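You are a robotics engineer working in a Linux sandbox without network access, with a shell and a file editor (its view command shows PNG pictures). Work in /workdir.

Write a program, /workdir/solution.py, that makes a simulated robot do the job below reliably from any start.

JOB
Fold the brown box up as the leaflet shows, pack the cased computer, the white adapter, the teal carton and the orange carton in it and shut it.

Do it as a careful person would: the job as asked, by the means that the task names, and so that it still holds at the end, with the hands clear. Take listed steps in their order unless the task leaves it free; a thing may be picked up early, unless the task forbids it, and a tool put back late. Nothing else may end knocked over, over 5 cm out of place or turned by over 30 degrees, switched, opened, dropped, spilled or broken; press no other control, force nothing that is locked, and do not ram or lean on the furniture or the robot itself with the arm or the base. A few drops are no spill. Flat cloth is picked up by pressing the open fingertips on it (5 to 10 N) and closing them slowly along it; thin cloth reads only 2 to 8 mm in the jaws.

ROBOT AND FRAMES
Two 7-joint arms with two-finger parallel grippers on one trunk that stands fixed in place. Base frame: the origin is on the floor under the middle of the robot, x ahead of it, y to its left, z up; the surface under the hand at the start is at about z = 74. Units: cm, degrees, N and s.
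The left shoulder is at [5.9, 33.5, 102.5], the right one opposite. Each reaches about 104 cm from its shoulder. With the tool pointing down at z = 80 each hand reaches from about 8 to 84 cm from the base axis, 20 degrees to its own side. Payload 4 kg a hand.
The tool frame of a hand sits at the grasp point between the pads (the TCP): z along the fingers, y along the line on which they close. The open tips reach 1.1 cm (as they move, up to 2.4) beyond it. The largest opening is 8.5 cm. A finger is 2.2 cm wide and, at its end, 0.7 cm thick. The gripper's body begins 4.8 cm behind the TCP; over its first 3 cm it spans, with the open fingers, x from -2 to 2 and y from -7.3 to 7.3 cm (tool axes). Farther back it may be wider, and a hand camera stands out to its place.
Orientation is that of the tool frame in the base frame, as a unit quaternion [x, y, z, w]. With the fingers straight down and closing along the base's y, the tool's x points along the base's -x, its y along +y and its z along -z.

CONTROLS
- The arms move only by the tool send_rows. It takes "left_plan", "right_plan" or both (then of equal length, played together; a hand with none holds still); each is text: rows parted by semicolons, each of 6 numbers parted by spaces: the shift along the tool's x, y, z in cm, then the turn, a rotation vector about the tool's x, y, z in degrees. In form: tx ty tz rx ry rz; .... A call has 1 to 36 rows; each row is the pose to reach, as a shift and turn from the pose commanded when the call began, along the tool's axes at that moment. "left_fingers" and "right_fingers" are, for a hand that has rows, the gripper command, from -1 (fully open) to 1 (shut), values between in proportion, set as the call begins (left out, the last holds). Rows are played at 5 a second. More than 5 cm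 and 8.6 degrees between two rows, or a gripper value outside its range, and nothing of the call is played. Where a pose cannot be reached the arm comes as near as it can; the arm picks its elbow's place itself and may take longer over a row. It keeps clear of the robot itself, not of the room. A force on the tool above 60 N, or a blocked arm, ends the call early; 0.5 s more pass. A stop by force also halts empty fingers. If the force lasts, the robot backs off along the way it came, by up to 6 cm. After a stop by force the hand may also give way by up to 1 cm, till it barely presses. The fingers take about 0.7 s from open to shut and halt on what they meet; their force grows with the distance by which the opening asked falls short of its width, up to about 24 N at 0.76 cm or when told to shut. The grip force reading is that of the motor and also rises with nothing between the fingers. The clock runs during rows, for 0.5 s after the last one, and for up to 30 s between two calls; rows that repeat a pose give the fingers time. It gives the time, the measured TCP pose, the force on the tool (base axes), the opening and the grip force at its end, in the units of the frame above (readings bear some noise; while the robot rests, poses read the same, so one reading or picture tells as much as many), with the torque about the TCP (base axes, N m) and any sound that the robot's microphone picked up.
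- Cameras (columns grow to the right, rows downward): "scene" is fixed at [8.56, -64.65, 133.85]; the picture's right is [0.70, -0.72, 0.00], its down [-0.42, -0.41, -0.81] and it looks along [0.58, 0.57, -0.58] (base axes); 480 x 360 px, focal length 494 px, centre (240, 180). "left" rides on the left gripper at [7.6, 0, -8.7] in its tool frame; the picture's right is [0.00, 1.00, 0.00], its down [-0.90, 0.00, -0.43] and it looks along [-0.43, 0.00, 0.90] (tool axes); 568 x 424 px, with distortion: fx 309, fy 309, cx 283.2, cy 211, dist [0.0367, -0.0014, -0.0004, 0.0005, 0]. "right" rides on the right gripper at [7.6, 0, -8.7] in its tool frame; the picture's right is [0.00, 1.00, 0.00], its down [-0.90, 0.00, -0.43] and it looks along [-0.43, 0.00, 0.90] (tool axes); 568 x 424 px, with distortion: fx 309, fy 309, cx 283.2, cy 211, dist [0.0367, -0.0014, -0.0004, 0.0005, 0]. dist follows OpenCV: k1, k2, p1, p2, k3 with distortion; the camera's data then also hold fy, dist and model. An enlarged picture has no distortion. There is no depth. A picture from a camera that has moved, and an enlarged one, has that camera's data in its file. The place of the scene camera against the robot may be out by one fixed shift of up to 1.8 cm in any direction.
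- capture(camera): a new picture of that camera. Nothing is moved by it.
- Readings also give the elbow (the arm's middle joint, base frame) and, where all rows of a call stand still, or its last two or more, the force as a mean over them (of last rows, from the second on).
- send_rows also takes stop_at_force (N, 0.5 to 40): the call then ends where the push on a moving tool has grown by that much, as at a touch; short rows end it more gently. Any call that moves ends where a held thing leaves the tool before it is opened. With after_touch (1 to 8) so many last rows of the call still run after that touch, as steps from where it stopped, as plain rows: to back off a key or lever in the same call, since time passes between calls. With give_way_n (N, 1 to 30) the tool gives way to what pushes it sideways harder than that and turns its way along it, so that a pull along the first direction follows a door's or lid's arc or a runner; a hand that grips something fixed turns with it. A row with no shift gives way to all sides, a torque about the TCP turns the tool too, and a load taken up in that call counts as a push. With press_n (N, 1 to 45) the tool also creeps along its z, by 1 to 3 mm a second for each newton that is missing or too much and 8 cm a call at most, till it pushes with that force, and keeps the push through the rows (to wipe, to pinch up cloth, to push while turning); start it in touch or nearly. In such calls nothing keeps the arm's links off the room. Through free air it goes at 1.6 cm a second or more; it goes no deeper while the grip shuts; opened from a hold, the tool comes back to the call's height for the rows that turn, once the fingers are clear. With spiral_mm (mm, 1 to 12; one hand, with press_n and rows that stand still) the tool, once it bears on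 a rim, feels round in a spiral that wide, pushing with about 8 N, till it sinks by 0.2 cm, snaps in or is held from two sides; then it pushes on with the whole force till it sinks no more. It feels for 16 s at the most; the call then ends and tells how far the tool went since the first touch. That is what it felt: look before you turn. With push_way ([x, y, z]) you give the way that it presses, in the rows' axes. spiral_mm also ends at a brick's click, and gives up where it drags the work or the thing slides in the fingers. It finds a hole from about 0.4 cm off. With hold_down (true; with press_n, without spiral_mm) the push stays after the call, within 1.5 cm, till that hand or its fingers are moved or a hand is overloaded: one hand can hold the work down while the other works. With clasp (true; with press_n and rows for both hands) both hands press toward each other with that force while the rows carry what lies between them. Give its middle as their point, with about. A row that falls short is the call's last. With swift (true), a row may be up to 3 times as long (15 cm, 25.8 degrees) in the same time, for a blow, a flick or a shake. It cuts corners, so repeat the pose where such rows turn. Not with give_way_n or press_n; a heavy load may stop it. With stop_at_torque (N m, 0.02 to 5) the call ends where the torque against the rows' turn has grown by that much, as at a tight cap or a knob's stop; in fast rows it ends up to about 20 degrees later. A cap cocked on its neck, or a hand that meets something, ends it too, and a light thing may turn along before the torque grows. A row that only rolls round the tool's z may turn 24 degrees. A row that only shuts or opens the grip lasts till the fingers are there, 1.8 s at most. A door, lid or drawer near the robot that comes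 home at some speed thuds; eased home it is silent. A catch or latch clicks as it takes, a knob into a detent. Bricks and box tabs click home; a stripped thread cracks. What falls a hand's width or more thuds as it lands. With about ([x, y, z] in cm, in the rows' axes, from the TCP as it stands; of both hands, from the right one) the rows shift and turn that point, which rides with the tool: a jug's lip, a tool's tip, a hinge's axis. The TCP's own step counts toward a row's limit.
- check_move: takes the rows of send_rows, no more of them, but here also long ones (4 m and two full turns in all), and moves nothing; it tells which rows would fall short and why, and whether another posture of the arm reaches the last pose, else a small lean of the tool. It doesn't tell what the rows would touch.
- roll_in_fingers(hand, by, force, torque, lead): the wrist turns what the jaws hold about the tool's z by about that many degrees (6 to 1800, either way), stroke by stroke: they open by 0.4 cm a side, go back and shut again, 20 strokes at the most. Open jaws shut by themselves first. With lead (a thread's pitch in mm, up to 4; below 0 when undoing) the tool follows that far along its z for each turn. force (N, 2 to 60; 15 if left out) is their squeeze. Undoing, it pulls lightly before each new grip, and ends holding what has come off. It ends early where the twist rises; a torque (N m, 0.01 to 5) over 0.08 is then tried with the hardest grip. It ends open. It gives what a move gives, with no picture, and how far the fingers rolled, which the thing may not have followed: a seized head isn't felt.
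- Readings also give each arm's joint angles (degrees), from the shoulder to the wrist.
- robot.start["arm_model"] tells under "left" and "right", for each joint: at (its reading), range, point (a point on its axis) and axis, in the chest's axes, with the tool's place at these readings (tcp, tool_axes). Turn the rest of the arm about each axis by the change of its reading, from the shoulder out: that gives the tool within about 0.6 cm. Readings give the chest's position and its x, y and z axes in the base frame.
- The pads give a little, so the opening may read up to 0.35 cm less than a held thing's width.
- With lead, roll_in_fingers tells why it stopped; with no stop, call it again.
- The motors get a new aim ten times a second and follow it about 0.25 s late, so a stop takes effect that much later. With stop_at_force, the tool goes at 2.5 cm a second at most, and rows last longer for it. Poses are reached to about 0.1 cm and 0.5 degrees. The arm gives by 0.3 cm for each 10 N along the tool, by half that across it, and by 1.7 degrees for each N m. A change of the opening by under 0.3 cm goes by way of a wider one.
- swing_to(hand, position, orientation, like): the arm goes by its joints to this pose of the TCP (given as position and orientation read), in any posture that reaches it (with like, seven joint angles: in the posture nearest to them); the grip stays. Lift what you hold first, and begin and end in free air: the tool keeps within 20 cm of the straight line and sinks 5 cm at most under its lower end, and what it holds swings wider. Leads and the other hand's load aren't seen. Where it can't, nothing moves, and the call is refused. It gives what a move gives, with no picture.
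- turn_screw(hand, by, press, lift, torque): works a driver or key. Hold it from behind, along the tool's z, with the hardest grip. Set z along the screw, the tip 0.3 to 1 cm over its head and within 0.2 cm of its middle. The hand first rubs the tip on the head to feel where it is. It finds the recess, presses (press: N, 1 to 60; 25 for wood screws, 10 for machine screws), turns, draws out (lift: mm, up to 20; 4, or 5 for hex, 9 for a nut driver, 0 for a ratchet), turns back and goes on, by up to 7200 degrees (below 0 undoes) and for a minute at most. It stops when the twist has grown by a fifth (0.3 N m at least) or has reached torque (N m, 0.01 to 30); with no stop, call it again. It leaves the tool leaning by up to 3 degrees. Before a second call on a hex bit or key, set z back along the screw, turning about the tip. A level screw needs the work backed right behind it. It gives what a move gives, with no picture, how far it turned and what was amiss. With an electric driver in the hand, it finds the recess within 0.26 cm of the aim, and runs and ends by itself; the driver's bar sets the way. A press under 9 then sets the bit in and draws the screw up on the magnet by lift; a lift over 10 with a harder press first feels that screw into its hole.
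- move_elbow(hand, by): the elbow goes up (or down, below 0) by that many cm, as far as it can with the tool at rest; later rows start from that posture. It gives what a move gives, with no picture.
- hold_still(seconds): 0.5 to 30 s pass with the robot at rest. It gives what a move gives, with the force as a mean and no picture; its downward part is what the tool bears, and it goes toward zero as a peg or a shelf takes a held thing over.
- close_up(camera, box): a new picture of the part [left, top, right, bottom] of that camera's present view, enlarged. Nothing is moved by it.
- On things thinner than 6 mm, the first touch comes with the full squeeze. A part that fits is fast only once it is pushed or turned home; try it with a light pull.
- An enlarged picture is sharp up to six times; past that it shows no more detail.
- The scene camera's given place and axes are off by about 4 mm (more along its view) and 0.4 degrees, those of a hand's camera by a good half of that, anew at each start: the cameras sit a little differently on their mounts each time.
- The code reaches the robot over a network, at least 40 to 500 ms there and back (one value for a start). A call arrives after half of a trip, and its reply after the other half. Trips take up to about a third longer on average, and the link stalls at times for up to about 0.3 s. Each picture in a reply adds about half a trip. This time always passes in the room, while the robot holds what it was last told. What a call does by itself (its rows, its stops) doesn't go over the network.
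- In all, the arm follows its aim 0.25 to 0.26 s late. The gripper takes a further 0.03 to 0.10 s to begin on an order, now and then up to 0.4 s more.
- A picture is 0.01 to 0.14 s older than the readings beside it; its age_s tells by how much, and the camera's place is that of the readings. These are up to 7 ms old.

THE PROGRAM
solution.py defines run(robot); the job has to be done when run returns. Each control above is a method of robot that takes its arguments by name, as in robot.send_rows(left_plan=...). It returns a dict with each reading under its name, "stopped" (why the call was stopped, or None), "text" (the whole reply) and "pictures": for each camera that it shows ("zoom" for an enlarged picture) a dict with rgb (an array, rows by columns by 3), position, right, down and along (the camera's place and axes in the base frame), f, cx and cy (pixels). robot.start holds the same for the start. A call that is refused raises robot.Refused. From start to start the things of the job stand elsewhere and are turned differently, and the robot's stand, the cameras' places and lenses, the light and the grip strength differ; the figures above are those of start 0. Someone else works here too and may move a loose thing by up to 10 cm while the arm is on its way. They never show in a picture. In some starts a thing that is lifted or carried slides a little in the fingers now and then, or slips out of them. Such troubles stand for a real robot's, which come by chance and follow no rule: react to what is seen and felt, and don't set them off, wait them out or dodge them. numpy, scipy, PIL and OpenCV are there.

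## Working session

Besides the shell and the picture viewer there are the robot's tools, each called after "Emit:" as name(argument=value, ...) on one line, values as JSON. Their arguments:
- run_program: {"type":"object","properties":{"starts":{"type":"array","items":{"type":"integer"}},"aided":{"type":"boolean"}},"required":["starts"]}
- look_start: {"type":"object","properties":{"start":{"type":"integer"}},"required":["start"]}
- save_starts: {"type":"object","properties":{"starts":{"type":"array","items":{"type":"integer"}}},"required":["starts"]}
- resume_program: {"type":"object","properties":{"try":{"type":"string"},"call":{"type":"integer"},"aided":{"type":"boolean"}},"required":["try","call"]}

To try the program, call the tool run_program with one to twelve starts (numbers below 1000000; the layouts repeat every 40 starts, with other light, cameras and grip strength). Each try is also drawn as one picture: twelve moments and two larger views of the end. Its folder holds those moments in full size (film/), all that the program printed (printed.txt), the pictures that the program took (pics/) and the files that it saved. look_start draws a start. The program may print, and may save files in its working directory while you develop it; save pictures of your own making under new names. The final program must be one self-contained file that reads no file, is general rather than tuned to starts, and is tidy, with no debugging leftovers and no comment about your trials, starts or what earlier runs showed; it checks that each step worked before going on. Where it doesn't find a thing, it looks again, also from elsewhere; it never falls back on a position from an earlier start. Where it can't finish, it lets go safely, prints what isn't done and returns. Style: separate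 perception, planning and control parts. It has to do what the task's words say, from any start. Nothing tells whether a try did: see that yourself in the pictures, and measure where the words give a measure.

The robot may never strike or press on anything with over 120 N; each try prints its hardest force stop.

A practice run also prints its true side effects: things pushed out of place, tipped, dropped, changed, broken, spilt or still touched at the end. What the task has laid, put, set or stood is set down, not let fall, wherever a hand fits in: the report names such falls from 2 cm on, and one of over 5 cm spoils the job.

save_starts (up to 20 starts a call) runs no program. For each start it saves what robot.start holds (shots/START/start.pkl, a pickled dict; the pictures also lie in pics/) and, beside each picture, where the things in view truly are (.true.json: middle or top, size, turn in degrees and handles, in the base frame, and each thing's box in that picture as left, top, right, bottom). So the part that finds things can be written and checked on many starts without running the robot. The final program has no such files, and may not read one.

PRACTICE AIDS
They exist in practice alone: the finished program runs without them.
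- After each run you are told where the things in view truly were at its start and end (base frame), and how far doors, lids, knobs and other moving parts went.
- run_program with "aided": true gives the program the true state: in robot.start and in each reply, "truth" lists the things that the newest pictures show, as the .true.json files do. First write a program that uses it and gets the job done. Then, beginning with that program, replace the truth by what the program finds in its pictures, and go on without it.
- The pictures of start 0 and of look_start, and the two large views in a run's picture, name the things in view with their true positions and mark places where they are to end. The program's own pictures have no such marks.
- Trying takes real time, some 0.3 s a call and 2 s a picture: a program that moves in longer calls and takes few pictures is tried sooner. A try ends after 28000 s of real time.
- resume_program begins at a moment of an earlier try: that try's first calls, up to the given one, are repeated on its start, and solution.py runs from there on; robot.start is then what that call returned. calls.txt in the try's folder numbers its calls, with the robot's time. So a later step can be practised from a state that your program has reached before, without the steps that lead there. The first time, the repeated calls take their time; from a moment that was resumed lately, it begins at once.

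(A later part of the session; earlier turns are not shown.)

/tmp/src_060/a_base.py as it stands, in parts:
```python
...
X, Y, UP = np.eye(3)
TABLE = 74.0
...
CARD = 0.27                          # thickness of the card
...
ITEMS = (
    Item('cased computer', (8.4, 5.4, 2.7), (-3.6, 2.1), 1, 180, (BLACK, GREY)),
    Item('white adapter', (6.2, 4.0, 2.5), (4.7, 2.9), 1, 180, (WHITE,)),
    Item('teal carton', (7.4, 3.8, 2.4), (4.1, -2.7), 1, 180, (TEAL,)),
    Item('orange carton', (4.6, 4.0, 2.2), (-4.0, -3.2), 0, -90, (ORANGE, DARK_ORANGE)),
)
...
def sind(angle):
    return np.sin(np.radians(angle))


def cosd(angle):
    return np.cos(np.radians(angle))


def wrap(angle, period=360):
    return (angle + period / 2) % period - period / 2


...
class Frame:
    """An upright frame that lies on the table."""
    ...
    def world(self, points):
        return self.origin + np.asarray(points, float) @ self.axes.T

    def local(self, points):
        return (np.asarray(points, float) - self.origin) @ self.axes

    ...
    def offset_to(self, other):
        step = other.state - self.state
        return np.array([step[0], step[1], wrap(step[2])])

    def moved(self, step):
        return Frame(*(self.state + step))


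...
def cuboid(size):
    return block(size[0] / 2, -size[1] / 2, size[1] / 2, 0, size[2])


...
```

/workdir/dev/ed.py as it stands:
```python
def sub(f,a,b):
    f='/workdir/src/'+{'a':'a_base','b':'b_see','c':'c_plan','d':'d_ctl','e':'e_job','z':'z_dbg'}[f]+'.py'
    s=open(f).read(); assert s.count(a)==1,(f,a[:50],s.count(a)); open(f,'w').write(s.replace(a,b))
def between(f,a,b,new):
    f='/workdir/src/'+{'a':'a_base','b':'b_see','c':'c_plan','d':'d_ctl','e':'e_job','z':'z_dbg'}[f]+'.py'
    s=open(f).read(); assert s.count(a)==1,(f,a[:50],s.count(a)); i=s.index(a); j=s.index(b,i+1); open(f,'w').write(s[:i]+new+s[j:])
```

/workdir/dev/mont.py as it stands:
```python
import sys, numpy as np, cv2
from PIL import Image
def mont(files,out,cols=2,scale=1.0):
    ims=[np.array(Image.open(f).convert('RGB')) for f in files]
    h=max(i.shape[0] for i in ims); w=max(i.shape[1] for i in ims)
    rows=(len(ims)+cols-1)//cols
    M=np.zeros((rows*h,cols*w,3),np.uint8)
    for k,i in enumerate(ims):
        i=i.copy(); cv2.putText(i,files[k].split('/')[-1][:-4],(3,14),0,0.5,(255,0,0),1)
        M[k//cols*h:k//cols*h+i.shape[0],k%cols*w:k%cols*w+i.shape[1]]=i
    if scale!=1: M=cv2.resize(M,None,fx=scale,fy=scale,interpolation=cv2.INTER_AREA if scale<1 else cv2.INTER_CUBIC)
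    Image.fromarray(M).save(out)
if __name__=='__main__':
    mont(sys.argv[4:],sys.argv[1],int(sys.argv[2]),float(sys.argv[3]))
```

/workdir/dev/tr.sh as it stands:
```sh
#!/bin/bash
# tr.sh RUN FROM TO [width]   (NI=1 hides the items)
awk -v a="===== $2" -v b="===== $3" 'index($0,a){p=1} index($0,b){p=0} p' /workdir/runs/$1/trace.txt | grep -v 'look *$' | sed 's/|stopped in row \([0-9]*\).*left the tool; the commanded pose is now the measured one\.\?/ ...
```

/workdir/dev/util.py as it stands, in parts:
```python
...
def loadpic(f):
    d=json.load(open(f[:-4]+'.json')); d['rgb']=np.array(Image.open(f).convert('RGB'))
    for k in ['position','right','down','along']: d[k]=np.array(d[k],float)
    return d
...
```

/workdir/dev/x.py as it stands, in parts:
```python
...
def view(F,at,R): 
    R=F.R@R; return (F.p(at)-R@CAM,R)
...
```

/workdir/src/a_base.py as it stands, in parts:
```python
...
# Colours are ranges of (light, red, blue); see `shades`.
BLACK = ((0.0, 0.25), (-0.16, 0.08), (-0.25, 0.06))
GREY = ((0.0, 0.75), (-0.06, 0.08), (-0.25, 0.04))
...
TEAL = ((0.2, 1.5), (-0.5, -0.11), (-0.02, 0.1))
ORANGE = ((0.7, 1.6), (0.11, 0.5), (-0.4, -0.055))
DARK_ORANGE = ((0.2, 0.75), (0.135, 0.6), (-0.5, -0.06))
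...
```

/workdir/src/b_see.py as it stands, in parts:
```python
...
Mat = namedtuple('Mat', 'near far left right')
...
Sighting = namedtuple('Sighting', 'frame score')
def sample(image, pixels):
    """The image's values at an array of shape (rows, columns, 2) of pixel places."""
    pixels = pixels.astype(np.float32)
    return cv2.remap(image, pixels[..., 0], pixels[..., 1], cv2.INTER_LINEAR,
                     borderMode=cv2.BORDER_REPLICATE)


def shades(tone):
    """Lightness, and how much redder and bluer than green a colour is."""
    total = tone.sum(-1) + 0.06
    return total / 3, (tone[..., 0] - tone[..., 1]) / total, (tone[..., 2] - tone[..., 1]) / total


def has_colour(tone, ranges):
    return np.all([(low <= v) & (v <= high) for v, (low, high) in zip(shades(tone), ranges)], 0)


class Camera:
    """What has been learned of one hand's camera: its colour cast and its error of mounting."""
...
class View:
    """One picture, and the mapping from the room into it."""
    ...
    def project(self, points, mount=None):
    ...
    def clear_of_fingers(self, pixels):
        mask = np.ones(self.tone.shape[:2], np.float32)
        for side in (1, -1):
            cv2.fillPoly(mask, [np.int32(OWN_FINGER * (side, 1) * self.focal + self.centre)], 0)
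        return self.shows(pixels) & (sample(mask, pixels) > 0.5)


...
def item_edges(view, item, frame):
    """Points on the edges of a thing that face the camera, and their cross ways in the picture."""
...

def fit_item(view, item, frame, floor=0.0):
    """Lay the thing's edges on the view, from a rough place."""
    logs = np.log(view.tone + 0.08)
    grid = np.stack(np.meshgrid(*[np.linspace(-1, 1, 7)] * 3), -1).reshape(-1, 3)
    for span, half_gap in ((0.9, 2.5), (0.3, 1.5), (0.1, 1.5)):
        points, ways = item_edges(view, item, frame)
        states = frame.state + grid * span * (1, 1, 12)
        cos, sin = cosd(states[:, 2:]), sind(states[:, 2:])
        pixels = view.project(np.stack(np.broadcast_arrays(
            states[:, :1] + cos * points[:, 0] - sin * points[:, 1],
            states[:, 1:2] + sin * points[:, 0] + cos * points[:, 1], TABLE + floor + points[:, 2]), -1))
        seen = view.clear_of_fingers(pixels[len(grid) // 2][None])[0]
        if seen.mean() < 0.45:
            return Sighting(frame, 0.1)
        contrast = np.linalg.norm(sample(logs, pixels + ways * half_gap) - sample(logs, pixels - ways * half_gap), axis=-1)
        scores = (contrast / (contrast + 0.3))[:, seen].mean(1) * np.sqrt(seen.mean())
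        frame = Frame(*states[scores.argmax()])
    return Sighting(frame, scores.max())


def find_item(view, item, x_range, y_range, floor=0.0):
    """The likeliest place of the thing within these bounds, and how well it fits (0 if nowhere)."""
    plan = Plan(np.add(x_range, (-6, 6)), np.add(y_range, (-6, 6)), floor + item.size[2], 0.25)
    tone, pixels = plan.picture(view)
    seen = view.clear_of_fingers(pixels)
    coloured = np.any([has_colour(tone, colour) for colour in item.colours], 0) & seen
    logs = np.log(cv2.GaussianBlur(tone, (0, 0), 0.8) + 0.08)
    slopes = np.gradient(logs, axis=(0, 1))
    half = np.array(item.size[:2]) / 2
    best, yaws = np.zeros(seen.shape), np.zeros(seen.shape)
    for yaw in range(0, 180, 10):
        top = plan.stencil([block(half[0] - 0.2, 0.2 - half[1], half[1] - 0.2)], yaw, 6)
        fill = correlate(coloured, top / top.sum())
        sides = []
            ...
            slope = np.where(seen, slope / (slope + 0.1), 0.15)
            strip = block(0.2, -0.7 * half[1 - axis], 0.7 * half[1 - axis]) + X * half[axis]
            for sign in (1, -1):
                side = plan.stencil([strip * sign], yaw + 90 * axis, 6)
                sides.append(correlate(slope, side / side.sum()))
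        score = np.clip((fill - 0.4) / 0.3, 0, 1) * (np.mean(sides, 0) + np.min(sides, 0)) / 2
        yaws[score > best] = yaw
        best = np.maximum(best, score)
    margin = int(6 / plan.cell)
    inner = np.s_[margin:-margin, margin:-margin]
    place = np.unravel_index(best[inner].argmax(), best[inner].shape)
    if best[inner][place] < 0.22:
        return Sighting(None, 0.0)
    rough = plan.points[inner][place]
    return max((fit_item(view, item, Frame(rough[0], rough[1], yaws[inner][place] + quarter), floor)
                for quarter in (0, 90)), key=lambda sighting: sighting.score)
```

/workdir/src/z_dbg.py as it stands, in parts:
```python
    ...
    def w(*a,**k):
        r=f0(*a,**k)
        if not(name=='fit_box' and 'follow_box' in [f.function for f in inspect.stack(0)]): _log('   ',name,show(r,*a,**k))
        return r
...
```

View /tmp/m.png

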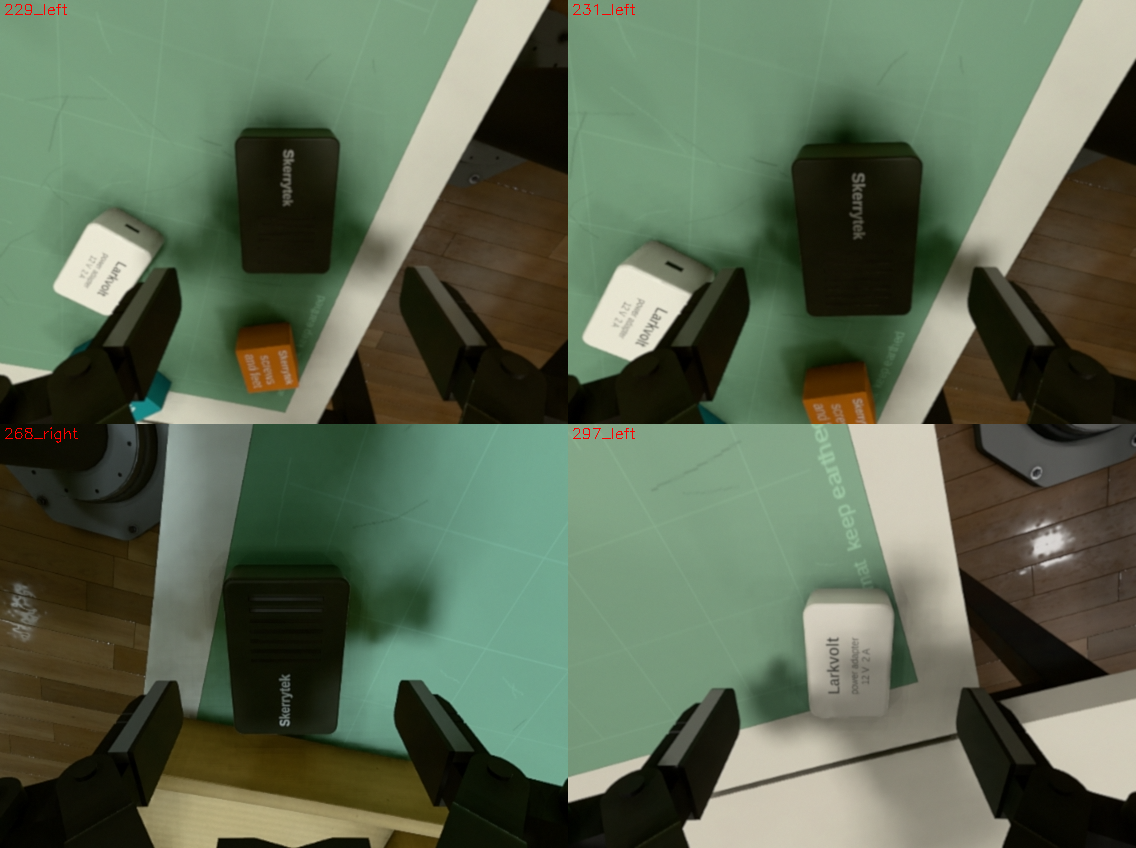

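```bash
cd /workdir && ls runs/060_start34/pics | head -8; cat dev/util.py; ls runs | awk -F_ '{print $1}' | uniq -c | tail -22 | tr '\n' ';'; nproc; ls shots | wc -l; cat runs/060_start34/pics/231_left.json | head -c 900
```

```text
000_left.json
000_left.png
000_right.json
000_right.png
000_scene.json
000_scene.png
006_left.json
006_left.png
import pickle, json, numpy as np, cv2
from PIL import Image
def loadpic(f):
    d=json.load(open(f[:-4]+'.json')); d['rgb']=np.array(Image.open(f).convert('RGB'))
    for k in ['position','right','down','along']: d[k]=np.array(d[k],float)
    return d
def proj(p,P):
    P=np.asarray(P,float); d=P-p['position']; z=d@p['along']; x=d@p['right']/z; y=d@p['down']/z
    if p.get('dist') is not None:
        k1,k2,p1,p2,k3=p['dist']; r=x*x+y*y; s=1+k1*r+k2*r*r+k3*r**3
        x,y=x*s+2*p1*x*y+p2*(r+2*x*x), y*s+p1*(r+2*y*y)+2*p2*x*y
    return np.stack([p['f']*x+p['cx'],p.get('fy',p['f'])*y+p['cy']],-1),z
def truth(i):
    T={}
    for c in ['scene','right','left']:
        for t in json.load(open(f'/workdir/shots/{i}/pics/000_{c}.true.json'))['things']: T[t['name']]=t
    return T
def start(i): return pickle.load(open(f'/workdir/shots/{i}/start.pkl','rb'))
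def ortho(p,o,yaw,xr,yr,z,res):
    a=np.radians(yaw); X,Y=np.meshgrid(np.arange(xr[0],xr[1],1/res),np.arange(yr[1],yr[0],-1/res))
    W=np.stack([o[0]+np.cos(a)*X-np.sin(a)*Y,o[1]+np.sin(a)*X+np.cos(a)*Y,np.full_like(X,z)],-1)
    uv,zz=proj(p,W); uv=uv.astype(np.float32)
    m=(zz>0)&(uv[...,0]>=0)&(uv[...,1]>=0)&(uv[...,0]<p['rgb'].shape[1]-1)&(uv[...,1]<p['rgb'].shape[0]-1)
    return cv2.remap(p['rgb'],uv[...,0],uv[...,1],cv2.INTER_LINEAR)*m[...,None],m
      1 041;      1 042;      1 043;     12 044;      3 045;      1 046;      1 047;      1 048;      1 049;      1 050;      1 051;      1 052;      1 053;      1 054;      6 055;      2 056;      4 057;      6 058;      1 059;     10 060;      1 061;      1 062;2
40
{"position": [51.44, 5.18, 88.95], "right": [-0.9662, -0.2578, 0.001], "down": [-0.2322, 0.8718, 0.4312], "along": [-0.1119, 0.4164, -0.9023], "f": 309.0, "cx": 283.2, "cy": 211.0, "fy": 309.0, "dist": [0.0367, -0.0014, -0.0004, 0.0005, 0], "model": "radial", "age_s": 0.04}
```

```bash
cd /workdir && cat > dev/mkset.py <<'EOF'
"""collect (picture, camera state, truth) of the packing step of all aided runs -> /tmp/set.pkl"""
import glob,re,pickle,base64,os,sys
sys.path.insert(0,'/workdir/dev')
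S=[]
NAMES={'comp':0,'adap':1,'teal':2,'oran':3,'box':4}
for r in sorted(glob.glob('/workdir/runs/*')):
    if not os.path.exists(r+'/state_pack.txt') or not os.path.exists(r+'/state_fold_sides.txt'): continue
    d=pickle.loads(base64.b64decode(open(r+'/state_pack.txt').read().split()[1]))
    caps=[int(l.split()[0]) for l in open(r+'/calls.txt') if 'capture' in l]
    fs=[f for f in sorted(glob.glob(r+'/pics/*.png'),key=lambda f:int(f.split('/')[-1].split('_')[0])) if '/000_' not in f]
    if len(fs)!=len(caps): print('skip',r,len(fs),len(caps)); continue
    T={}; hist={}; n=0; where={}; step=''; ctx=''
    for l in open(r+'/trace.txt'):
        if l.startswith('====='): step=l.split()[1]
        m=re.match(r'(\d+) t\d+ (\S+)',l)
        if m: n=int(m.group(1)); ctx=m.group(2); where[n]=(step,ctx)
        for k,xyz,yaw,t in re.findall(r'(comp|adap|teal|oran|box)\[([^\]]*)\](-?\d+)t(\S+)',l):
            T[NAMES[k]]=([float(v) for v in xyz.split(',')],float(yaw),0 if t=='None' else float(t))
        hist[n]=dict(T)
    c=0
    for call,f in zip(caps,fs):
        k=max(x for x in hist if x<=call); w=where[max(x for x in where if x<=call)] if call>=min(where) else ('','')
        kind='survey' if 'survey' in w[1] else 'pick' if 'pick' in w[1] else 'tray' if w[0]=='pack' else None
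        if kind: S.append(dict(f=f,call=call,kind=kind,step=w[0],T=hist[k],cam=d['cam'][f.split('_')[-1][:-4]],mat=d['mat'])); c+=1
    print(r.split('/')[-1],c,end='; ')
pickle.dump(S,open('/tmp/set.pkl','wb')); print(len(S))
EOF
python3 dev/mkset.py
cat > /tmp/col.py <<'EOF'
import sys,pickle; sys.path.insert(0,'/workdir/dev')
from util import *
exec(open('/workdir/src/a_base.py').read()+open('/workdir/src/b_see.py').read())
np.set_printoptions(precision=3,suppress=True,linewidth=200)
S=pickle.load(open('/tmp/set.pkl','rb')); R={j:[] for j in range(4)}
for s in S:
    c=Camera(); c.gain,c.mount=np.float32(s['cam'][0]),np.array(s['cam'][1]); v=View(loadpic(s['f']),c)
    for j,it in enumerate(ITEMS):
        if j not in s['T']: continue
        p,yaw,t=s['T'][j]; F=Frame(p[0],p[1],yaw)
        g=np.array([(x*it.size[0],y*it.size[1],p[2]-74+it.size[2]/2) for x in np.linspace(-.4,.4,9) for y in np.linspace(-.38,.38,9)])
        px=v.project(F.world(g))[None]
        if v.clear_of_fingers(px).mean()<0.99 or t>5: continue
        tone=sample(v.tone,px)[0]; sh=np.array(shades(tone))
        R[j].append((np.median(sh,1),np.any([has_colour(tone,c) for c in it.colours],0).mean(),s['f'][14:],s['kind']))
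for j in R:
    A=np.array([r[0] for r in R[j]]); print(ITEMS[j].name,len(A)); print(np.percentile(A,[0,1,5,50,95,99,100],0).T)
    bad=sorted(R[j],key=lambda r:r[1]); seen=set()
    for r in bad[:60]:
        k=r[2].split('/')[0]
        if r[1]<0.7 and k not in seen: seen.add(k); print('   ',r[0],round(r[1],2),r[2],r[3])
EOF
python3 /tmp/col.py
```

```text
045_start27 67; 055_start1 34; 055_start23 104; 055_start27 33; 058_start1 49; 058_start13 26; 058_start27 25; 058_start38 24; 060_start1 28; 060_start13 26; 060_start22 27; 060_start23 41; 060_start27 25; 060_start28 32; 060_start33 38; 060_start34 94; 060_start36 53; 060_start9 24; 750
cased computer 427
[[ 0.062  0.077  0.102  0.328  0.565  0.588  0.607]
 [-0.111 -0.088 -0.059 -0.01   0.01   0.02   0.045]
 [-0.278 -0.274 -0.236 -0.039  0.001  0.003  0.004]]
    [ 0.099 -0.021 -0.277] 0.32 060_start34/pics/316_right.png pick
    [ 0.106  0.021 -0.25 ] 0.51 055_start23/pics/259_right.png pick
    [ 0.114  0.004 -0.237] 0.57 055_start1/pics/314_right.png pick
    [ 0.124  0.026 -0.236] 0.62 060_start23/pics/273_right.png pick
    [ 0.107 -0.004 -0.232] 0.62 060_start9/pics/233_left.png pick
    [ 0.105  0.045 -0.233] 0.65 060_start33/pics/259_right.png pick
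white adapter 387
[[ 0.681  0.748  0.889  1.377  1.604  1.713  1.851]
 [-0.029 -0.015 -0.006  0.001  0.007  0.008  0.01 ]
 [-0.02  -0.014 -0.006  0.003  0.01   0.011  0.012]]
teal carton 337
[[ 0.383  0.401  0.462  0.808  0.926  0.975  0.989]
 [-0.395 -0.325 -0.297 -0.211 -0.181 -0.17  -0.164]
 [ 0.003  0.005  0.015  0.024  0.03   0.034  0.037]]
orange carton 355
[[ 0.467  0.477  0.522  0.963  1.082  1.136  1.16 ]
 [ 0.108  0.116  0.133  0.176  0.253  0.265  0.277]
 [-0.279 -0.269 -0.251 -0.132 -0.075 -0.073 -0.073]]
    [ 0.998  0.108 -0.09 ] 0.49 058_start1/pics/293_left.png survey
    [ 0.997  0.112 -0.086] 0.52 060_start1/pics/339_left.png survey
    [ 0.973  0.132 -0.091] 0.59 055_start1/pics/277_left.png survey
    [ 1.102  0.144 -0.11 ] 0.63 060_start27/pics/264_left.png survey
    [ 0.998  0.176 -0.113] 0.64 045_start27/pics/227_right.png pick
    [ 1.152  0.127 -0.075] 0.67 060_start23/pics/415_left.png survey
    [ 0.879  0.186 -0.117] 0.69 058_start27/pics/217_right.png pick
```

```bash
cd /workdir && cat > dev/reg.py <<'EOF'
import sys,pickle,time,os; sys.path.insert(0,'/workdir/dev')
os.environ['OMP_NUM_THREADS']=os.environ['OPENBLAS_NUM_THREADS']='1'
from util import *
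cv2.setNumThreads(1)
exec(open('/workdir/src/a_base.py').read()+open('/workdir/src/b_see.py').read())
np.set_printoptions(precision=2,suppress=True,linewidth=200)
from multiprocessing import Pool
S=pickle.load(open('/tmp/set.pkl','rb'))
def key(s): return (s['f'].split('/')[3],s['kind'],tuple(np.round(loadjson(s['f'])/1.5)),str(s['T']))
def loadjson(f): return np.array(json.load(open(f[:-4]+'.json'))['position'])
S=list({key(s):s for s in S}.values())
def one(s):
    out=[]; c=Camera(); c.gain,c.mount=np.float32(s['cam'][0]),np.array(s['cam'][1]); v=View(loadpic(s['f']),c); T=s['T']; mat=Mat(*s['mat'])
    box=Frame(*T[4][0][:2],T[4][1]); js=[j for j in range(4) if j in T]
    if s['kind']=='pick':
        look=v.position+v.axes[:,2]*(v.position[2]-76)/-v.axes[2,2]
        js=[min(js,key=lambda j:np.hypot(*(look[:2]-T[j][0][:2])))]
    for j in js:
        it=ITEMS[j]; p,yaw,t=T[j]; tr=Frame(p[0],p[1],yaw); floor=0
        if s['kind']=='survey': xr,yr=(mat.near-3,mat.far+10),(box.origin[1]-10,mat.left+3)
        elif s['kind']=='tray': xr,yr=box.origin[0]+np.array([-9,9]),box.origin[1]+np.array([-9,9]); floor=CARD
        else: xr,yr=p[0]+np.array([-12,12]),p[1]+np.array([-12,12]); floor=CARD if p[2]-74-it.size[2]/2>0.15 else 0
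        t0=time.process_time(); f,sc=find_item(v,it,xr,yr,floor); dt=time.process_time()-t0
        inr=xr[0]<p[0]<xr[1] and yr[0]<p[1]<yr[1]
        vis=v.clear_of_fingers(v.project(tr.world(cuboid(it.size)+UP*floor))[None]).mean()*inr
        if s['kind']=='survey' and np.all(np.abs(box.local(tr.origin)[:2])<(9.6,7.4)) and s['step']=='pack': continue
        e=None if f is None else np.r_[tr.offset_to(f)[:2],wrap(f.yaw-tr.yaw,180)]
        ok=e is not None and np.hypot(*e[:2])<0.7 and abs(e[2])<5
        out.append((j,s['kind'],ok,vis,float(sc),e,s['f'][14:],t,dt))
    return out
R=[r for o in Pool(2).map(one,S,8) for r in o]; pickle.dump(R,open('/tmp/reg.pkl','wb'))
for kind in ('survey','pick','tray'):
    for j in range(4):
        A=[r for r in R if r[0]==j and r[1]==kind]; ok=[r[4] for r in A if r[2]]
        miss=[r for r in A if not r[2] and r[3]>0.8 and r[7]<5]; fp=sorted([r for r in A if not r[2] and r[4]>0.1],key=lambda r:-r[4])
        print(kind,j,'ok',len(ok),np.percentile(ok,[0,5,50]) if ok else '','miss',len(miss),[m[6].replace('/pics/',':')[:-4] for m in miss[:3]],'FP',[(round(r[4],2),r[6].replace('/pics/',':')[:-4]) for r in fp[:3]],f'{np.mean([r[8] for r in A]):.2f}s')
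EOF
time python3 dev/reg.py
```

```text
survey 0 ok 53 [0.65 0.66 0.75] miss 0 [] FP [(0.29, '060_start34:467_left')] 0.78s
survey 1 ok 81 [0.53 0.54 0.7 ] miss 1 ['055_start23:242_left'] FP [(0.46, '060_start28:288_left'), (0.41, '055_start23:242_left'), (0.37, '060_start36:255_left')] 0.80s
survey 2 ok 109 [0.6  0.61 0.71] miss 0 [] FP [] 0.81s
survey 3 ok 124 [0.65 0.66 0.72] miss 0 [] FP [(0.64, '058_start27:214_left'), (0.64, '045_start27:377_left'), (0.63, '058_start27:012_left')] 0.80s
pick 0 ok 101 [0.58 0.62 0.7 ] miss 5 ['055_start23:492_right', '055_start23:496_right', '060_start34:243_left'] FP [(0.62, '055_start23:496_right'), (0.6, '055_start23:492_right'), (0.3, '060_start34:474_right')] 0.20s
pick 1 ok 54 [0.55 0.6  0.69] miss 4 ['055_start1:263_right', '058_start1:287_right', '060_start1:294_right'] FP [(0.53, '060_start33:345_right'), (0.41, '060_start33:343_right'), (0.33, '055_start1:263_right')] 0.21s
pick 2 ok 67 [0.59 0.62 0.68] miss 0 [] FP [] 0.22s
pick 3 ok 65 [0.64 0.69 0.74] miss 0 [] FP [] 0.22s
tray 0 ok 75 [0.61 0.63 0.67] miss 2 ['058_start13:306_right', '058_start13:370_right'] FP [(0.67, '058_start13:306_right'), (0.65, '058_start13:370_right'), (0.42, '058_start27:208_right')] 0.18s
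tray 1 ok 59 [0.81 0.82 0.84] miss 0 [] FP [] 0.17s
tray 2 ok 38 [0.76 0.77 0.78] miss 0 [] FP [] 0.17s
tray 3 ok 14 [0.74 0.74 0.75] miss 0 [] FP [(0.47, '060_start33:289_right'), (0.46, '060_start13:256_right')] 0.16s
real	4m55.984s
user	9m37.198s
sys	0m7.033s
```

```bash
cd /workdir && python3 - <<'EOF'
import pickle,numpy as np
np.set_printoptions(precision=2,suppress=True)
for r in pickle.load(open('/tmp/reg.pkl','rb')):
    if not r[2] and r[4]>0.4: print(r[0],r[1],round(r[3],2),round(r[4],2),r[5],r[6],r[7])
EOF
cd runs; python3 ../dev/mont.py /tmp/m.png 3 0.8 060_start28/pics/288_left.png 055_start23/pics/242_left.png 060_start33/pics/345_right.png 060_start1/pics/294_right.png 058_start27/pics/208_right.png 060_start33/pics/289_right.png
```

```text
3 survey 0.5 0.63 [  0.27   0.73 -78.6 ] 045_start27/pics/012_left.png 0.0
0 tray 0.0 0.41 [ -7.03 -30.23  54.  ] 045_start27/pics/372_right.png 0.0
3 survey 0.5 0.64 [0.2  0.33 9.4 ] 045_start27/pics/377_left.png 0.0
3 survey 0.62 0.51 [ 10.47 -20.67  47.2 ] 055_start1/pics/364_left.png 0.0
1 survey 1.0 0.41 [  0.22  -0.4  -16.  ] 055_start23/pics/242_left.png 0.0
0 pick 1.0 0.6 [-0.7  0.  -0.4] 055_start23/pics/492_right.png 0.0
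0 pick 1.0 0.62 [-0.7  -0.03 -0.4 ] 055_start23/pics/496_right.png 0.0
3 survey 0.5 0.63 [-0.08  0.4  -9.4 ] 055_start27/pics/012_left.png 0.0
3 survey 0.5 0.63 [-0.12  0.4  -9.4 ] 055_start27/pics/203_left.png 0.0
0 tray 1.0 0.67 [ 0.85 -0.12  0.  ] 058_start13/pics/306_right.png 0.0
0 tray 1.0 0.65 [ 0.92 -0.08  0.  ] 058_start13/pics/370_right.png 0.0
3 survey 0.5 0.63 [0.23 0.4  9.4 ] 058_start27/pics/012_left.png 0.0
0 tray 0.0 0.42 [ -7.1  -30.37  56.4 ] 058_start27/pics/208_right.png 0.0
3 survey 0.5 0.64 [  0.27   0.73 -77.  ] 058_start27/pics/214_left.png 0.0
3 tray 0.0 0.46 [-41.   -43.17 -45.2 ] 060_start13/pics/256_right.png 0.0
3 survey 0.5 0.63 [  0.3   0.7 -78.2] 060_start27/pics/012_left.png 0.0
3 survey 0.5 0.63 [  0.3    0.72 -77.  ] 060_start27/pics/210_left.png 0.0
3 survey 0.5 0.63 [0.27 0.4  9.4 ] 060_start27/pics/232_left.png 0.0
1 survey 0.0 0.46 [ 40.68 -17.35 -83.6 ] 060_start28/pics/288_left.png 0.0
3 tray 0.0 0.47 [-15.75 -43.22  33.8 ] 060_start33/pics/289_right.png 0.0
1 pick 0.5 0.41 [-0.07  0.   14.4 ] 060_start33/pics/343_right.png 0.0
1 pick 0.88 0.53 [ -0.12   0.27 -36.4 ] 060_start33/pics/345_right.png 0.0
```

View /tmp/m.png

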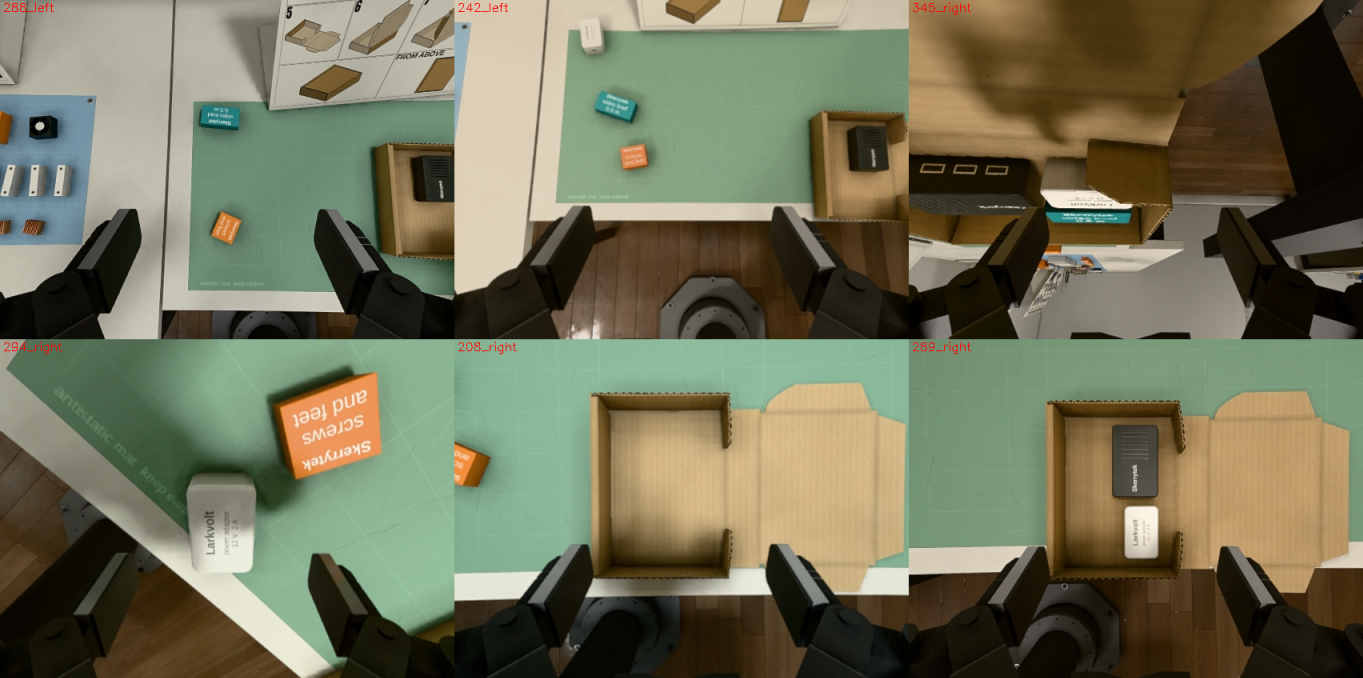

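```bash
cd /workdir && cat > /tmp/e1.py <<'EOF'
exec(open('dev/ed.py').read())
sub('a', "BLACK = ((0.0, 0.25), (-0.16, 0.08), (-0.25, 0.06))", "BLACK = ((0.0, 0.25), (-0.18, 0.1), (-0.45, 0.08))")
sub('a', "ORANGE = ((0.7, 1.6), (0.11, 0.5), (-0.4, -0.055))", "ORANGE = ((0.7, 1.6), (0.1, 0.5), (-0.4, -0.055))")
between('b', '''    margin = int(6 / plan.cell)''', '''                for quarter in (0, 90)), key''', '''    margin = int(6 / plan.cell)
    peaks = np.where(best == cv2.dilate(best, np.ones((9, 9))), best, 0)[margin:-margin, margin:-margin]
    rough = [Frame(*plan.points[row + margin, column + margin, :2], yaws[row + margin, column + margin])
             for row, column in zip(*np.unravel_index(np.argsort(-peaks, None)[:5], peaks.shape))
             if peaks[row, column] > max(0.18, 0.6 * peaks.max())]
    return max((fit_item(view, item, frame.moved((0, 0, quarter)), floor) for frame in rough
''')
sub('b', "                for quarter in (0, 90)), key=lambda sighting: sighting.score)", "                for quarter in (0, 90)), key=lambda sighting: sighting.score, default=Sighting(None, 0.0))")
EOF
python3 /tmp/e1.py; dev/tr.sh 060_start33 pack centre_tray 150 | grep -v "park\|view_box\|none$\|survey" | sed -n '30,75p'; python3 dev/reg.py
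```

```text
    fit_box 55.09 -27.92 179.11 moved 0.00 0.04 0.01 n 180/263 ERR -0.01 -0.22 0.11
    find_item cased computer 0.72 58.54 -30.14 -1.20 ERR -0.06 -0.14 -0.20
    find_item orange carton 0.39 45.75 -29.52 233.60 ERR -17.25 -39.42 60.60
    find_item white adapter 0.80 62.00 1.05 171.20 ERR 0.00 -0.15 0.20
    find_item teal carton 0.74 75.88 12.18 144.40 ERR -0.02 -0.12 0.40
234 pick.approach R [-6.9 -29.1 7.7] F[0 0 -1] o8.49 
    find_item white adapter 0.73 62.07 1.08 171.20 ERR 0.07 -0.12 0.20
236 pick.approach R [-6.4 -29.0 4.1] F[0 0 -1] o8.49 
    find_item white adapter 0.70 62.07 1.08 171.20 ERR 0.07 -0.12 0.20
238 pack.pick R [-6.5 -29.1 4.2] F[1 1 0] o6.68 
239 pack.pick R [-6.5 -29.2 0.8] F[0 0 0] o6.68 
240 pick.grip R [-6.5 -29.2 0.8] F[0 0 0] o4.01 
241 pack.set_down R [5.0 2.8 6.2] F[0 0 -1] o4.01 adap[50.0,-30.7,80.6]-1t0
242 pack.set_down R [4.7 2.7 1.1] F[0 0 0] o4.01 |stopped in row 2 (right hand): the force on the tool changed by as much as was asked; the commanded 
243 set_down.grip R [4.7 2.7 1.0 ] F[0 0 0] o4.91 
244 set_down.lift R [4.6 2.8 7.9] F[0 0 1] o4.88 
    fit_box 54.97 -27.95 179.47 moved -0.11 -0.03 0.35 n 179/264 ERR -0.13 -0.25 0.47
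    find_item cased computer 0.72 58.67 -30.17 -1.20 ERR 0.07 -0.17 -0.20
    find_item white adapter 0.85 50.29 -30.73 -1.20 ERR -0.01 -0.13 -0.20
    find_item teal carton 0.74 75.88 12.18 144.80 ERR -0.02 -0.12 0.80
252 pick.approach L [-20.6 -39.7 7.8] F[0 0 -1] o8.50 
    find_item teal carton 0.77 75.85 12.12 143.20 ERR -0.05 -0.18 -0.80
254 pick.approach L [-20.6 -40.5 4.3] F[0 0 -1] o8.50 
    find_item teal carton 0.79 75.82 12.12 143.60 ERR -0.08 -0.18 -0.40
256 pack.pick L [-20.6 -40.2 4.3] F[0 -1 0] o6.45 
257 pack.pick L [-20.6 -40.1 0.8] F[1 0 1] o6.45 
258 pick.grip L [-20.6 -40.0 0.9] F[0 0 0] o3.79 teal[75.7,12.0,75.2]143t0
259 set_aside.set_down L [1.8 -13.7 4.6] F[0 0 -1] o3.79 teal[53.1,-14.1,78.9]143t0
260 set_aside.set_down L [2.1 -13.9 0.9] F[0 0 0] o3.79 |stopped in row 1 (left hand): the force on the tool changed by as much as was asked; the comm
261 set_aside.set_down.grip L [2.0 -13.9 1.0 ] F[0 0 0] o4.66 
262 set_aside.set_down.lift L [2.1 -14.0 8.0 ] F[0 1 1] o4.66 
264 pick.approach R [1.5 -13.9 7.8] F[0 0 0] o8.50 
    find_item teal carton 0.75 52.90 -14.05 142.80 ERR 0.00 -0.15 -0.20
266 pick.approach R [2.2 -13.7 4.5] F[-1 0 -1] o8.50 
    find_item teal carton 0.70 52.87 -14.01 143.60 ERR -0.03 -0.11 0.60
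268 pack.pick R [2.3 -14.0 4.4] F[0 0 1] o6.40 
269 pack.pick R [2.2 -14.2 0.7] F[0 0 0] o6.40 
270 pick.grip R [2.2 -14.2 0.8] F[0 0 0] o3.81 
271 pack.set_down R [4.6 -2.9 6.2] F[0 0 -1] o3.81 teal[50.4,-25.0,80.6]179t0
272 pack.set_down R [4.2 -2.7 1.1] F[0 1 0] o3.81 |stopped in row 2 (right hand): the force on the tool changed by as much as was asked; the commanded
273 set_down.grip R [4.1 -2.8 1.0 ] F[0 0 0] o4.69 adap[50.3,-30.9,75.5]0t0
274 set_down.lift R [3.7 -2.7 7.8] F[0 0 0] o4.69 
    fit_box 55.05 -27.93 179.15 moved 0.08 0.01 -0.32 n 173/264 ERR -0.05 -0.23 0.15
    find_item cased computer 0.72 58.64 -30.15 -0.80 ERR 0.04 -0.15 0.20
    find_item white adapter 0.86 50.24 -31.02 0.00 ERR -0.06 -0.12 0.00
    find_item teal carton 0.80 50.87 -25.33 -0.80 ERR -0.03 -0.13 0.20
survey 0 ok 53 [0.65 0.66 0.75] miss 0 [] FP [(0.38, '060_start34:418_left'), (0.37, '060_start34:465_left'), (0.29, '060_start34:467_left')] 0.77s
survey 1 ok 83 [0.5  0.54 0.7 ] miss 0 [] FP [(0.46, '060_start28:288_left'), (0.42, '060_start36:010_left'), (0.41, '060_start36:317_left')] 0.86s
survey 2 ok 109 [0.6  0.61 0.71] miss 0 [] FP [] 0.79s
survey 3 ok 125 [0.65 0.66 0.72] miss 0 [] FP [(0.64, '060_start27:210_left'), (0.64, '045_start27:377_left'), (0.63, '058_start27:012_left')] 0.77s
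pick 0 ok 104 [0.58 0.62 0.7 ] miss 2 ['055_start23:492_right', '055_start23:496_right'] FP [(0.62, '055_start23:496_right'), (0.6, '055_start23:492_right')] 0.22s
pick 1 ok 57 [0.49 0.55 0.69] miss 1 ['060_start33:345_right'] FP [(0.57, '060_start33:351_right'), (0.53, '060_start33:345_right'), (0.41, '060_start33:343_right')] 0.25s
pick 2 ok 67 [0.59 0.62 0.68] miss 0 [] FP [] 0.21s
pick 3 ok 65 [0.65 0.69 0.74] miss 0 [] FP [] 0.21s
tray 0 ok 74 [0.61 0.63 0.67] miss 3 ['055_start23:335_right', '058_start13:306_right', '058_start13:370_right'] FP [(0.69, '055_start23:335_right'), (0.67, '058_start13:306_right'), (0.65, '058_start13:370_right')] 0.21s
tray 1 ok 59 [0.81 0.82 0.84] miss 0 [] FP [(0.34, '060_start36:314_right')] 0.17s
tray 2 ok 38 [0.76 0.77 0.78] miss 0 [] FP [] 0.16s
tray 3 ok 14 [0.74 0.74 0.75] miss 0 [] FP [(0.47, '060_start33:289_right')] 0.16s
```

```bash
cd /workdir && dev/tr.sh 060_start33 pack centre_tray 150 | grep -v "park\|view_box\|none$\|survey" | sed -n '76,150p'
```

```text
    find_item orange carton 0.46 46.25 -28.98 53.60 ERR -16.75 -38.88 60.60
279 pick.approach R [8.9 0.9 8.1] F[0 -1 0] o8.50 
    find_item orange carton 0.43 50.55 -21.62 233.20 ERR -12.45 -31.52 60.20
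281 pick.approach R [4.6 -6.2 8.2] F[0 0 0] o8.50 
    find_item orange carton 0.43 45.90 -34.45 118.80 ERR -17.10 -44.35 -54.20
283 pick.approach R [8.8 6.5 7.7] F[0 0 -1] o8.50 
    find_item orange carton 0.46 43.22 -32.00 -2.80 ERR -19.78 -41.90 4.20
285 pick.approach R [11.9 4.5 7.9] F[0 0 0] o8.50 
    find_item orange carton 0.35 47.10 -21.60 142.40 ERR -15.90 -31.50 -30.60
    fit_box 55.13 -27.94 179.04 moved 0.08 -0.01 -0.11 n 175/265 ERR 0.03 -0.24 0.04
    find_item cased computer 0.71 58.65 -30.16 -0.80 ERR 0.05 -0.16 0.20
    find_item white adapter 0.86 50.30 -31.04 -0.40 ERR -0.00 -0.14 -0.40
    find_item teal carton 0.80 50.88 -25.34 -1.20 ERR -0.02 -0.14 -0.20
    find_item orange carton 0.46 46.23 -28.81 50.80 ERR -16.77 -38.71 57.80
291 pick.approach R [9.0 0.9 7.7] F[0 0 0] o8.50 
    find_item orange carton 0.39 43.70 -34.93 178.40 ERR -19.30 -44.83 5.40
293 pick.approach R [11.3 7.1 7.9] F[0 0 0] o8.50 
    find_item orange carton 0.42 43.63 -36.58 178.80 ERR -19.37 -46.48 5.80
295 pick.approach R [11.3 8.9 4.1] F[0 0 -1] o8.50 
    find_item orange carton 0.37 45.23 -37.09 88.40 ERR -17.77 -46.99 -84.60
297 pick.approach R [9.5 9.4 4.5] F[0 0 0] o8.50 
    find_item orange carton 0.46 47.52 -35.43 4.40 ERR -15.48 -45.33 11.40
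299 pick.approach R [7.5 7.1 4.3] F[0 0 1] o8.50 
    find_item orange carton 0.36 43.17 -38.18 268.00 ERR -19.83 -48.08 -85.00
301 pick.approach R [11.9 10.4 7.8] F[0 0 0] o8.50 
    find_item orange carton 0.41 42.08 -39.94 139.20 ERR -20.92 -49.84 -33.80
303 pick.approach R [12.9 12.3 4.4] F[0 0 0] o8.50 
    find_item orange carton 0.37 40.13 -50.01 94.40 ERR -22.87 -59.91 -78.60
305 pick.approach R [14.5 22.6 7.7] F[0 0 0] o8.50 
    find_item orange carton 0.43 42.65 -54.39 87.60 ERR -20.35 -64.29 -85.40
    fit_box 55.12 -27.91 179.07 moved -0.01 0.03 0.04 n 179/265 ERR 0.02 -0.21 0.07
    find_item cased computer 0.70 58.67 -30.16 -1.20 ERR 0.07 -0.16 -0.20
    find_item white adapter 0.86 50.29 -31.01 -0.40 ERR -0.01 -0.11 -0.40
    find_item teal carton 0.80 50.90 -25.31 -0.80 ERR 0.00 -0.11 0.20
    find_item orange carton 0.72 63.03 9.84 172.00 ERR 0.03 -0.06 -1.00
314 pick.approach L [-7.7 -37.7 7.3] F[0 1 -1] o8.50 
    find_item orange carton 0.77 62.93 9.67 172.40 ERR -0.07 -0.23 -0.60
316 pick.approach L [-7.1 -37.8 4.4] F[0 0 0] o8.50 
    find_item orange carton 0.79 62.90 9.67 172.00 ERR -0.10 -0.23 -1.00
318 pack.pick L [-7.1 -37.7 4.2] F[0 0 1] o6.61 
319 pack.pick L [-7.1 -37.8 0.6] F[0 0 -1] o6.61 
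320 pick.grip L [-7.1 -37.7 0.6] F[0 0 0] o4.02 
321 set_aside.set_down L [2.2 -14.2 4.9] F[0 0 0] o4.02 oran[53.3,-13.7,79.4]172t0
322 set_aside.set_down L [1.9 -14.2 0.6] F[0 0 -1] o4.02 |stopped in row 2 (left hand): the force on the tool changed by as much as was asked; the com
323 set_aside.set_down.grip L [1.9 -14.2 0.5] F[0 0 0] o4.98 
324 set_aside.set_down.lift L [1.9 -13.9 7.8] F[0 0 0] o4.98 
326 pick.approach R [1.5 -14.4 7.2] F[0 0 0] o8.50 
    find_item orange carton 0.72 53.53 -13.78 172.40 ERR 0.03 -0.08 0.40
328 pick.approach R [1.8 -14.1 4.3] F[0 0 -1] o8.50 
    find_item orange carton 0.71 53.50 -13.81 173.20 ERR -0.00 -0.11 1.20
330 pack.pick R [1.9 -14.0 4.2] F[0 0 0] o7.23 
331 pack.pick R [2.0 -13.9 0.7] F[0 1 -1] o7.23 
332 pick.grip R [2.0 -13.9 0.7] F[0 0 0] o4.59 
333 pack.set_down R [-4.0 -3.2 6.3] F[0 0 0] o4.59 oran[59.1,-24.6,80.6]178t0
334 pack.set_down R [-3.9 -3.2 1.0 ] F[-1 0 0] o4.59 |stopped in row 2 (right hand): the force on the tool changed by as much as was asked; the comman
335 set_down.grip R [-3.9 -3.2 1.0 ] F[0 0 0] o5.51 
336 set_down.lift R [-3.9 -3.3 8.2] F[0 0 0] o5.51 
    fit_box 55.11 -27.92 179.09 moved -0.01 -0.00 0.02 n 176/265 ERR 0.01 -0.22 0.09
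    find_item cased computer 0.68 58.66 -30.17 -1.20 ERR 0.06 -0.17 -0.20
    find_item white adapter 0.86 50.25 -31.03 -0.80 ERR -0.05 -0.13 -0.80
    find_item teal carton 0.80 50.90 -25.32 -0.80 ERR -0.00 -0.12 0.20
    find_item orange carton 0.77 59.05 -24.67 -1.60 ERR 0.05 -0.17 -0.60
```

```bash
cd /workdir && dev/tr.sh 060_start33 pack fold_back 150 | grep -v "park\|view_box\|none$\|survey" | sed -n '151,175p'; grep -n "^34[0-9] " runs/060_start33/trace.txt | cut -c1-150; cd runs; python3 ../dev/mont.py /tmp/m.png 2 1 058_start13/pics/306_right.png 055_start23/pics/492_right.png
```

```text
388:340 t725 centre_tray.park R [4.2 10. 17.8] F[1 1 0] o8.50 
389:341 t729 centre_tray.approach L [1.3 -7.2 6.4] F[0 0 -1] o2.50 
390:342 t732 centre_tray L [0.9 -6.8 2.5] F[0 0 0] o2.50 
391:343 t733 centre_tray.grip L [0.9 -6.9 2.5] F[0 -1 0] o0.95 box[55.2,-28.2,74.1]179t0 comp[58.6,-30.5,75.6]-1t0 adap[50.3,-31.4,75.5]-1t0 teal[50.9
392:344 t738 centre_tray L [0.9 -6.9 3. ] F[0 2 4] o0.95 box[55.0,-6.4,74.1]180t0 comp[58.5,-8.7,75.6]0t0 adap[50.2,-9.7,75.5]0t0 teal[50.7,-3.9,75.5]
393:345 t740 centre_tray.grip L [0.9 -6.8 3. ] F[0 0 0] o2.50 
394:346 t741 centre_tray.lift L [0.9 -6.8 10.3] F[1 1 0] o2.50 
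395:347 t743 centre_tray L [0. -19.7 14. ] F[1 0 0] o2.50 
396:348 t745 centre_tray.measure.view_box R [4. 8.9 17.5] F[0 0 0] o0.01 
```

View /tmp/m.png

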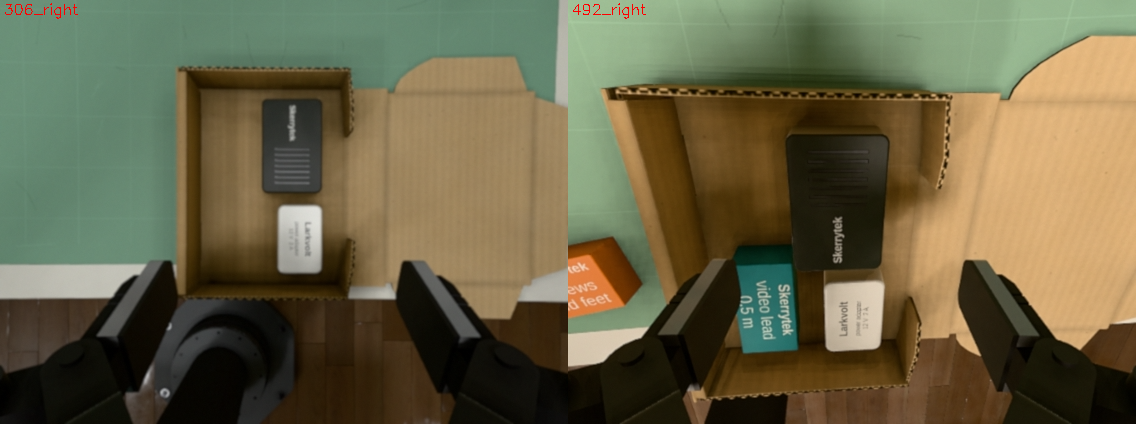

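```bash
cd /workdir && cat > /tmp/e1.py <<'EOF'
exec(open('dev/ed.py').read())
between('b', 'def fit_item(', 'def find_item(', '''def item_colour(tone, item):
    return np.any([has_colour(tone, colour) for colour in item.colours], 0)


def fit_item(view, item, frame, floor=0.0):
    """Lay the thing on the view, from a rough place: its edges on edges, the rim of its top on its colour."""
    logs = np.log(view.tone + 0.08)
    coloured = item_colour(view.tone, item).astype(np.float32)
    corners = cuboid(np.subtract(item.size, (0.7, 0.7, 0)))[4:]
    rim = np.concatenate([np.linspace(corners[i - 1], corners[i], 10)[1:-1] for i in range(4)])
    grid = np.stack(np.meshgrid(*[np.linspace(-1, 1, 7)] * 3), -1).reshape(-1, 3)

    def in_picture(points, states):
        cos, sin = cosd(states[:, 2:]), sind(states[:, 2:])
        pixels = view.project(np.stack(np.broadcast_arrays(
            states[:, :1] + cos * points[:, 0] - sin * points[:, 1],
            states[:, 1:2] + sin * points[:, 0] + cos * points[:, 1], TABLE + floor + points[:, 2]), -1))
        return pixels, view.clear_of_fingers(pixels[len(grid) // 2][None])[0]

    for span, half_gap in ((0.9, 2.5), (0.3, 1.5), (0.1, 1.5)):
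        points, ways = item_edges(view, item, frame)
        states = frame.state + grid * span * (1, 1, 12)
        (pixels, seen), (rim_pixels, rim_seen) = in_picture(points, states), in_picture(rim, states)
        if min(seen.mean(), rim_seen.mean()) < 0.45:
            return Sighting(frame, 0.1)
        step = ways * half_gap
        contrast = np.linalg.norm(sample(logs, pixels + step) - sample(logs, pixels - step), axis=-1)
        scores = ((contrast / (contrast + 0.3))[:, seen].mean(1) * np.sqrt(seen.mean())
                  * (0.3 + 0.7 * sample(coloured, rim_pixels)[:, rim_seen].mean(1)))
        frame = Frame(*states[scores.argmax()])
    return Sighting(frame, scores.max())


''')
sub('b', "coloured = np.any([has_colour(tone, colour) for colour in item.colours], 0) & seen", "coloured = item_colour(tone, item) & seen")
EOF
python3 /tmp/e1.py; python3 dev/reg.py
```

```text
survey 0 ok 53 [0.65 0.66 0.74] miss 0 [] FP [(0.27, '060_start34:418_left'), (0.24, '060_start34:465_left'), (0.24, '060_start34:467_left')] 0.93s
survey 1 ok 83 [0.5  0.54 0.7 ] miss 0 [] FP [(0.42, '060_start28:288_left'), (0.38, '060_start36:317_left'), (0.36, '060_start36:010_left')] 1.04s
survey 2 ok 109 [0.59 0.61 0.71] miss 0 [] FP [] 0.91s
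survey 3 ok 125 [0.64 0.65 0.72] miss 0 [] FP [(0.64, '058_start27:214_left'), (0.63, '060_start27:210_left'), (0.63, '055_start27:203_left')] 0.94s
pick 0 ok 106 [0.58 0.62 0.7 ] miss 0 [] FP [] 0.33s
pick 1 ok 57 [0.54 0.55 0.69] miss 1 ['060_start33:345_right'] FP [(0.42, '060_start33:345_right'), (0.39, '060_start33:351_right'), (0.36, '060_start33:343_right')] 0.34s
pick 2 ok 67 [0.57 0.58 0.65] miss 0 [] FP [] 0.25s
pick 3 ok 65 [0.65 0.68 0.74] miss 0 [] FP [] 0.27s
tray 0 ok 77 [0.61 0.63 0.67] miss 0 [] FP [(0.23, '055_start27:197_right'), (0.21, '045_start27:385_right'), (0.17, '060_start27:205_right')] 0.32s
tray 1 ok 59 [0.81 0.82 0.84] miss 0 [] FP [(0.18, '060_start36:314_right')] 0.20s
tray 2 ok 38 [0.72 0.73 0.75] miss 0 [] FP [] 0.19s
tray 3 ok 14 [0.73 0.74 0.75] miss 0 [] FP [(0.3, '060_start33:289_right')] 0.18s
```

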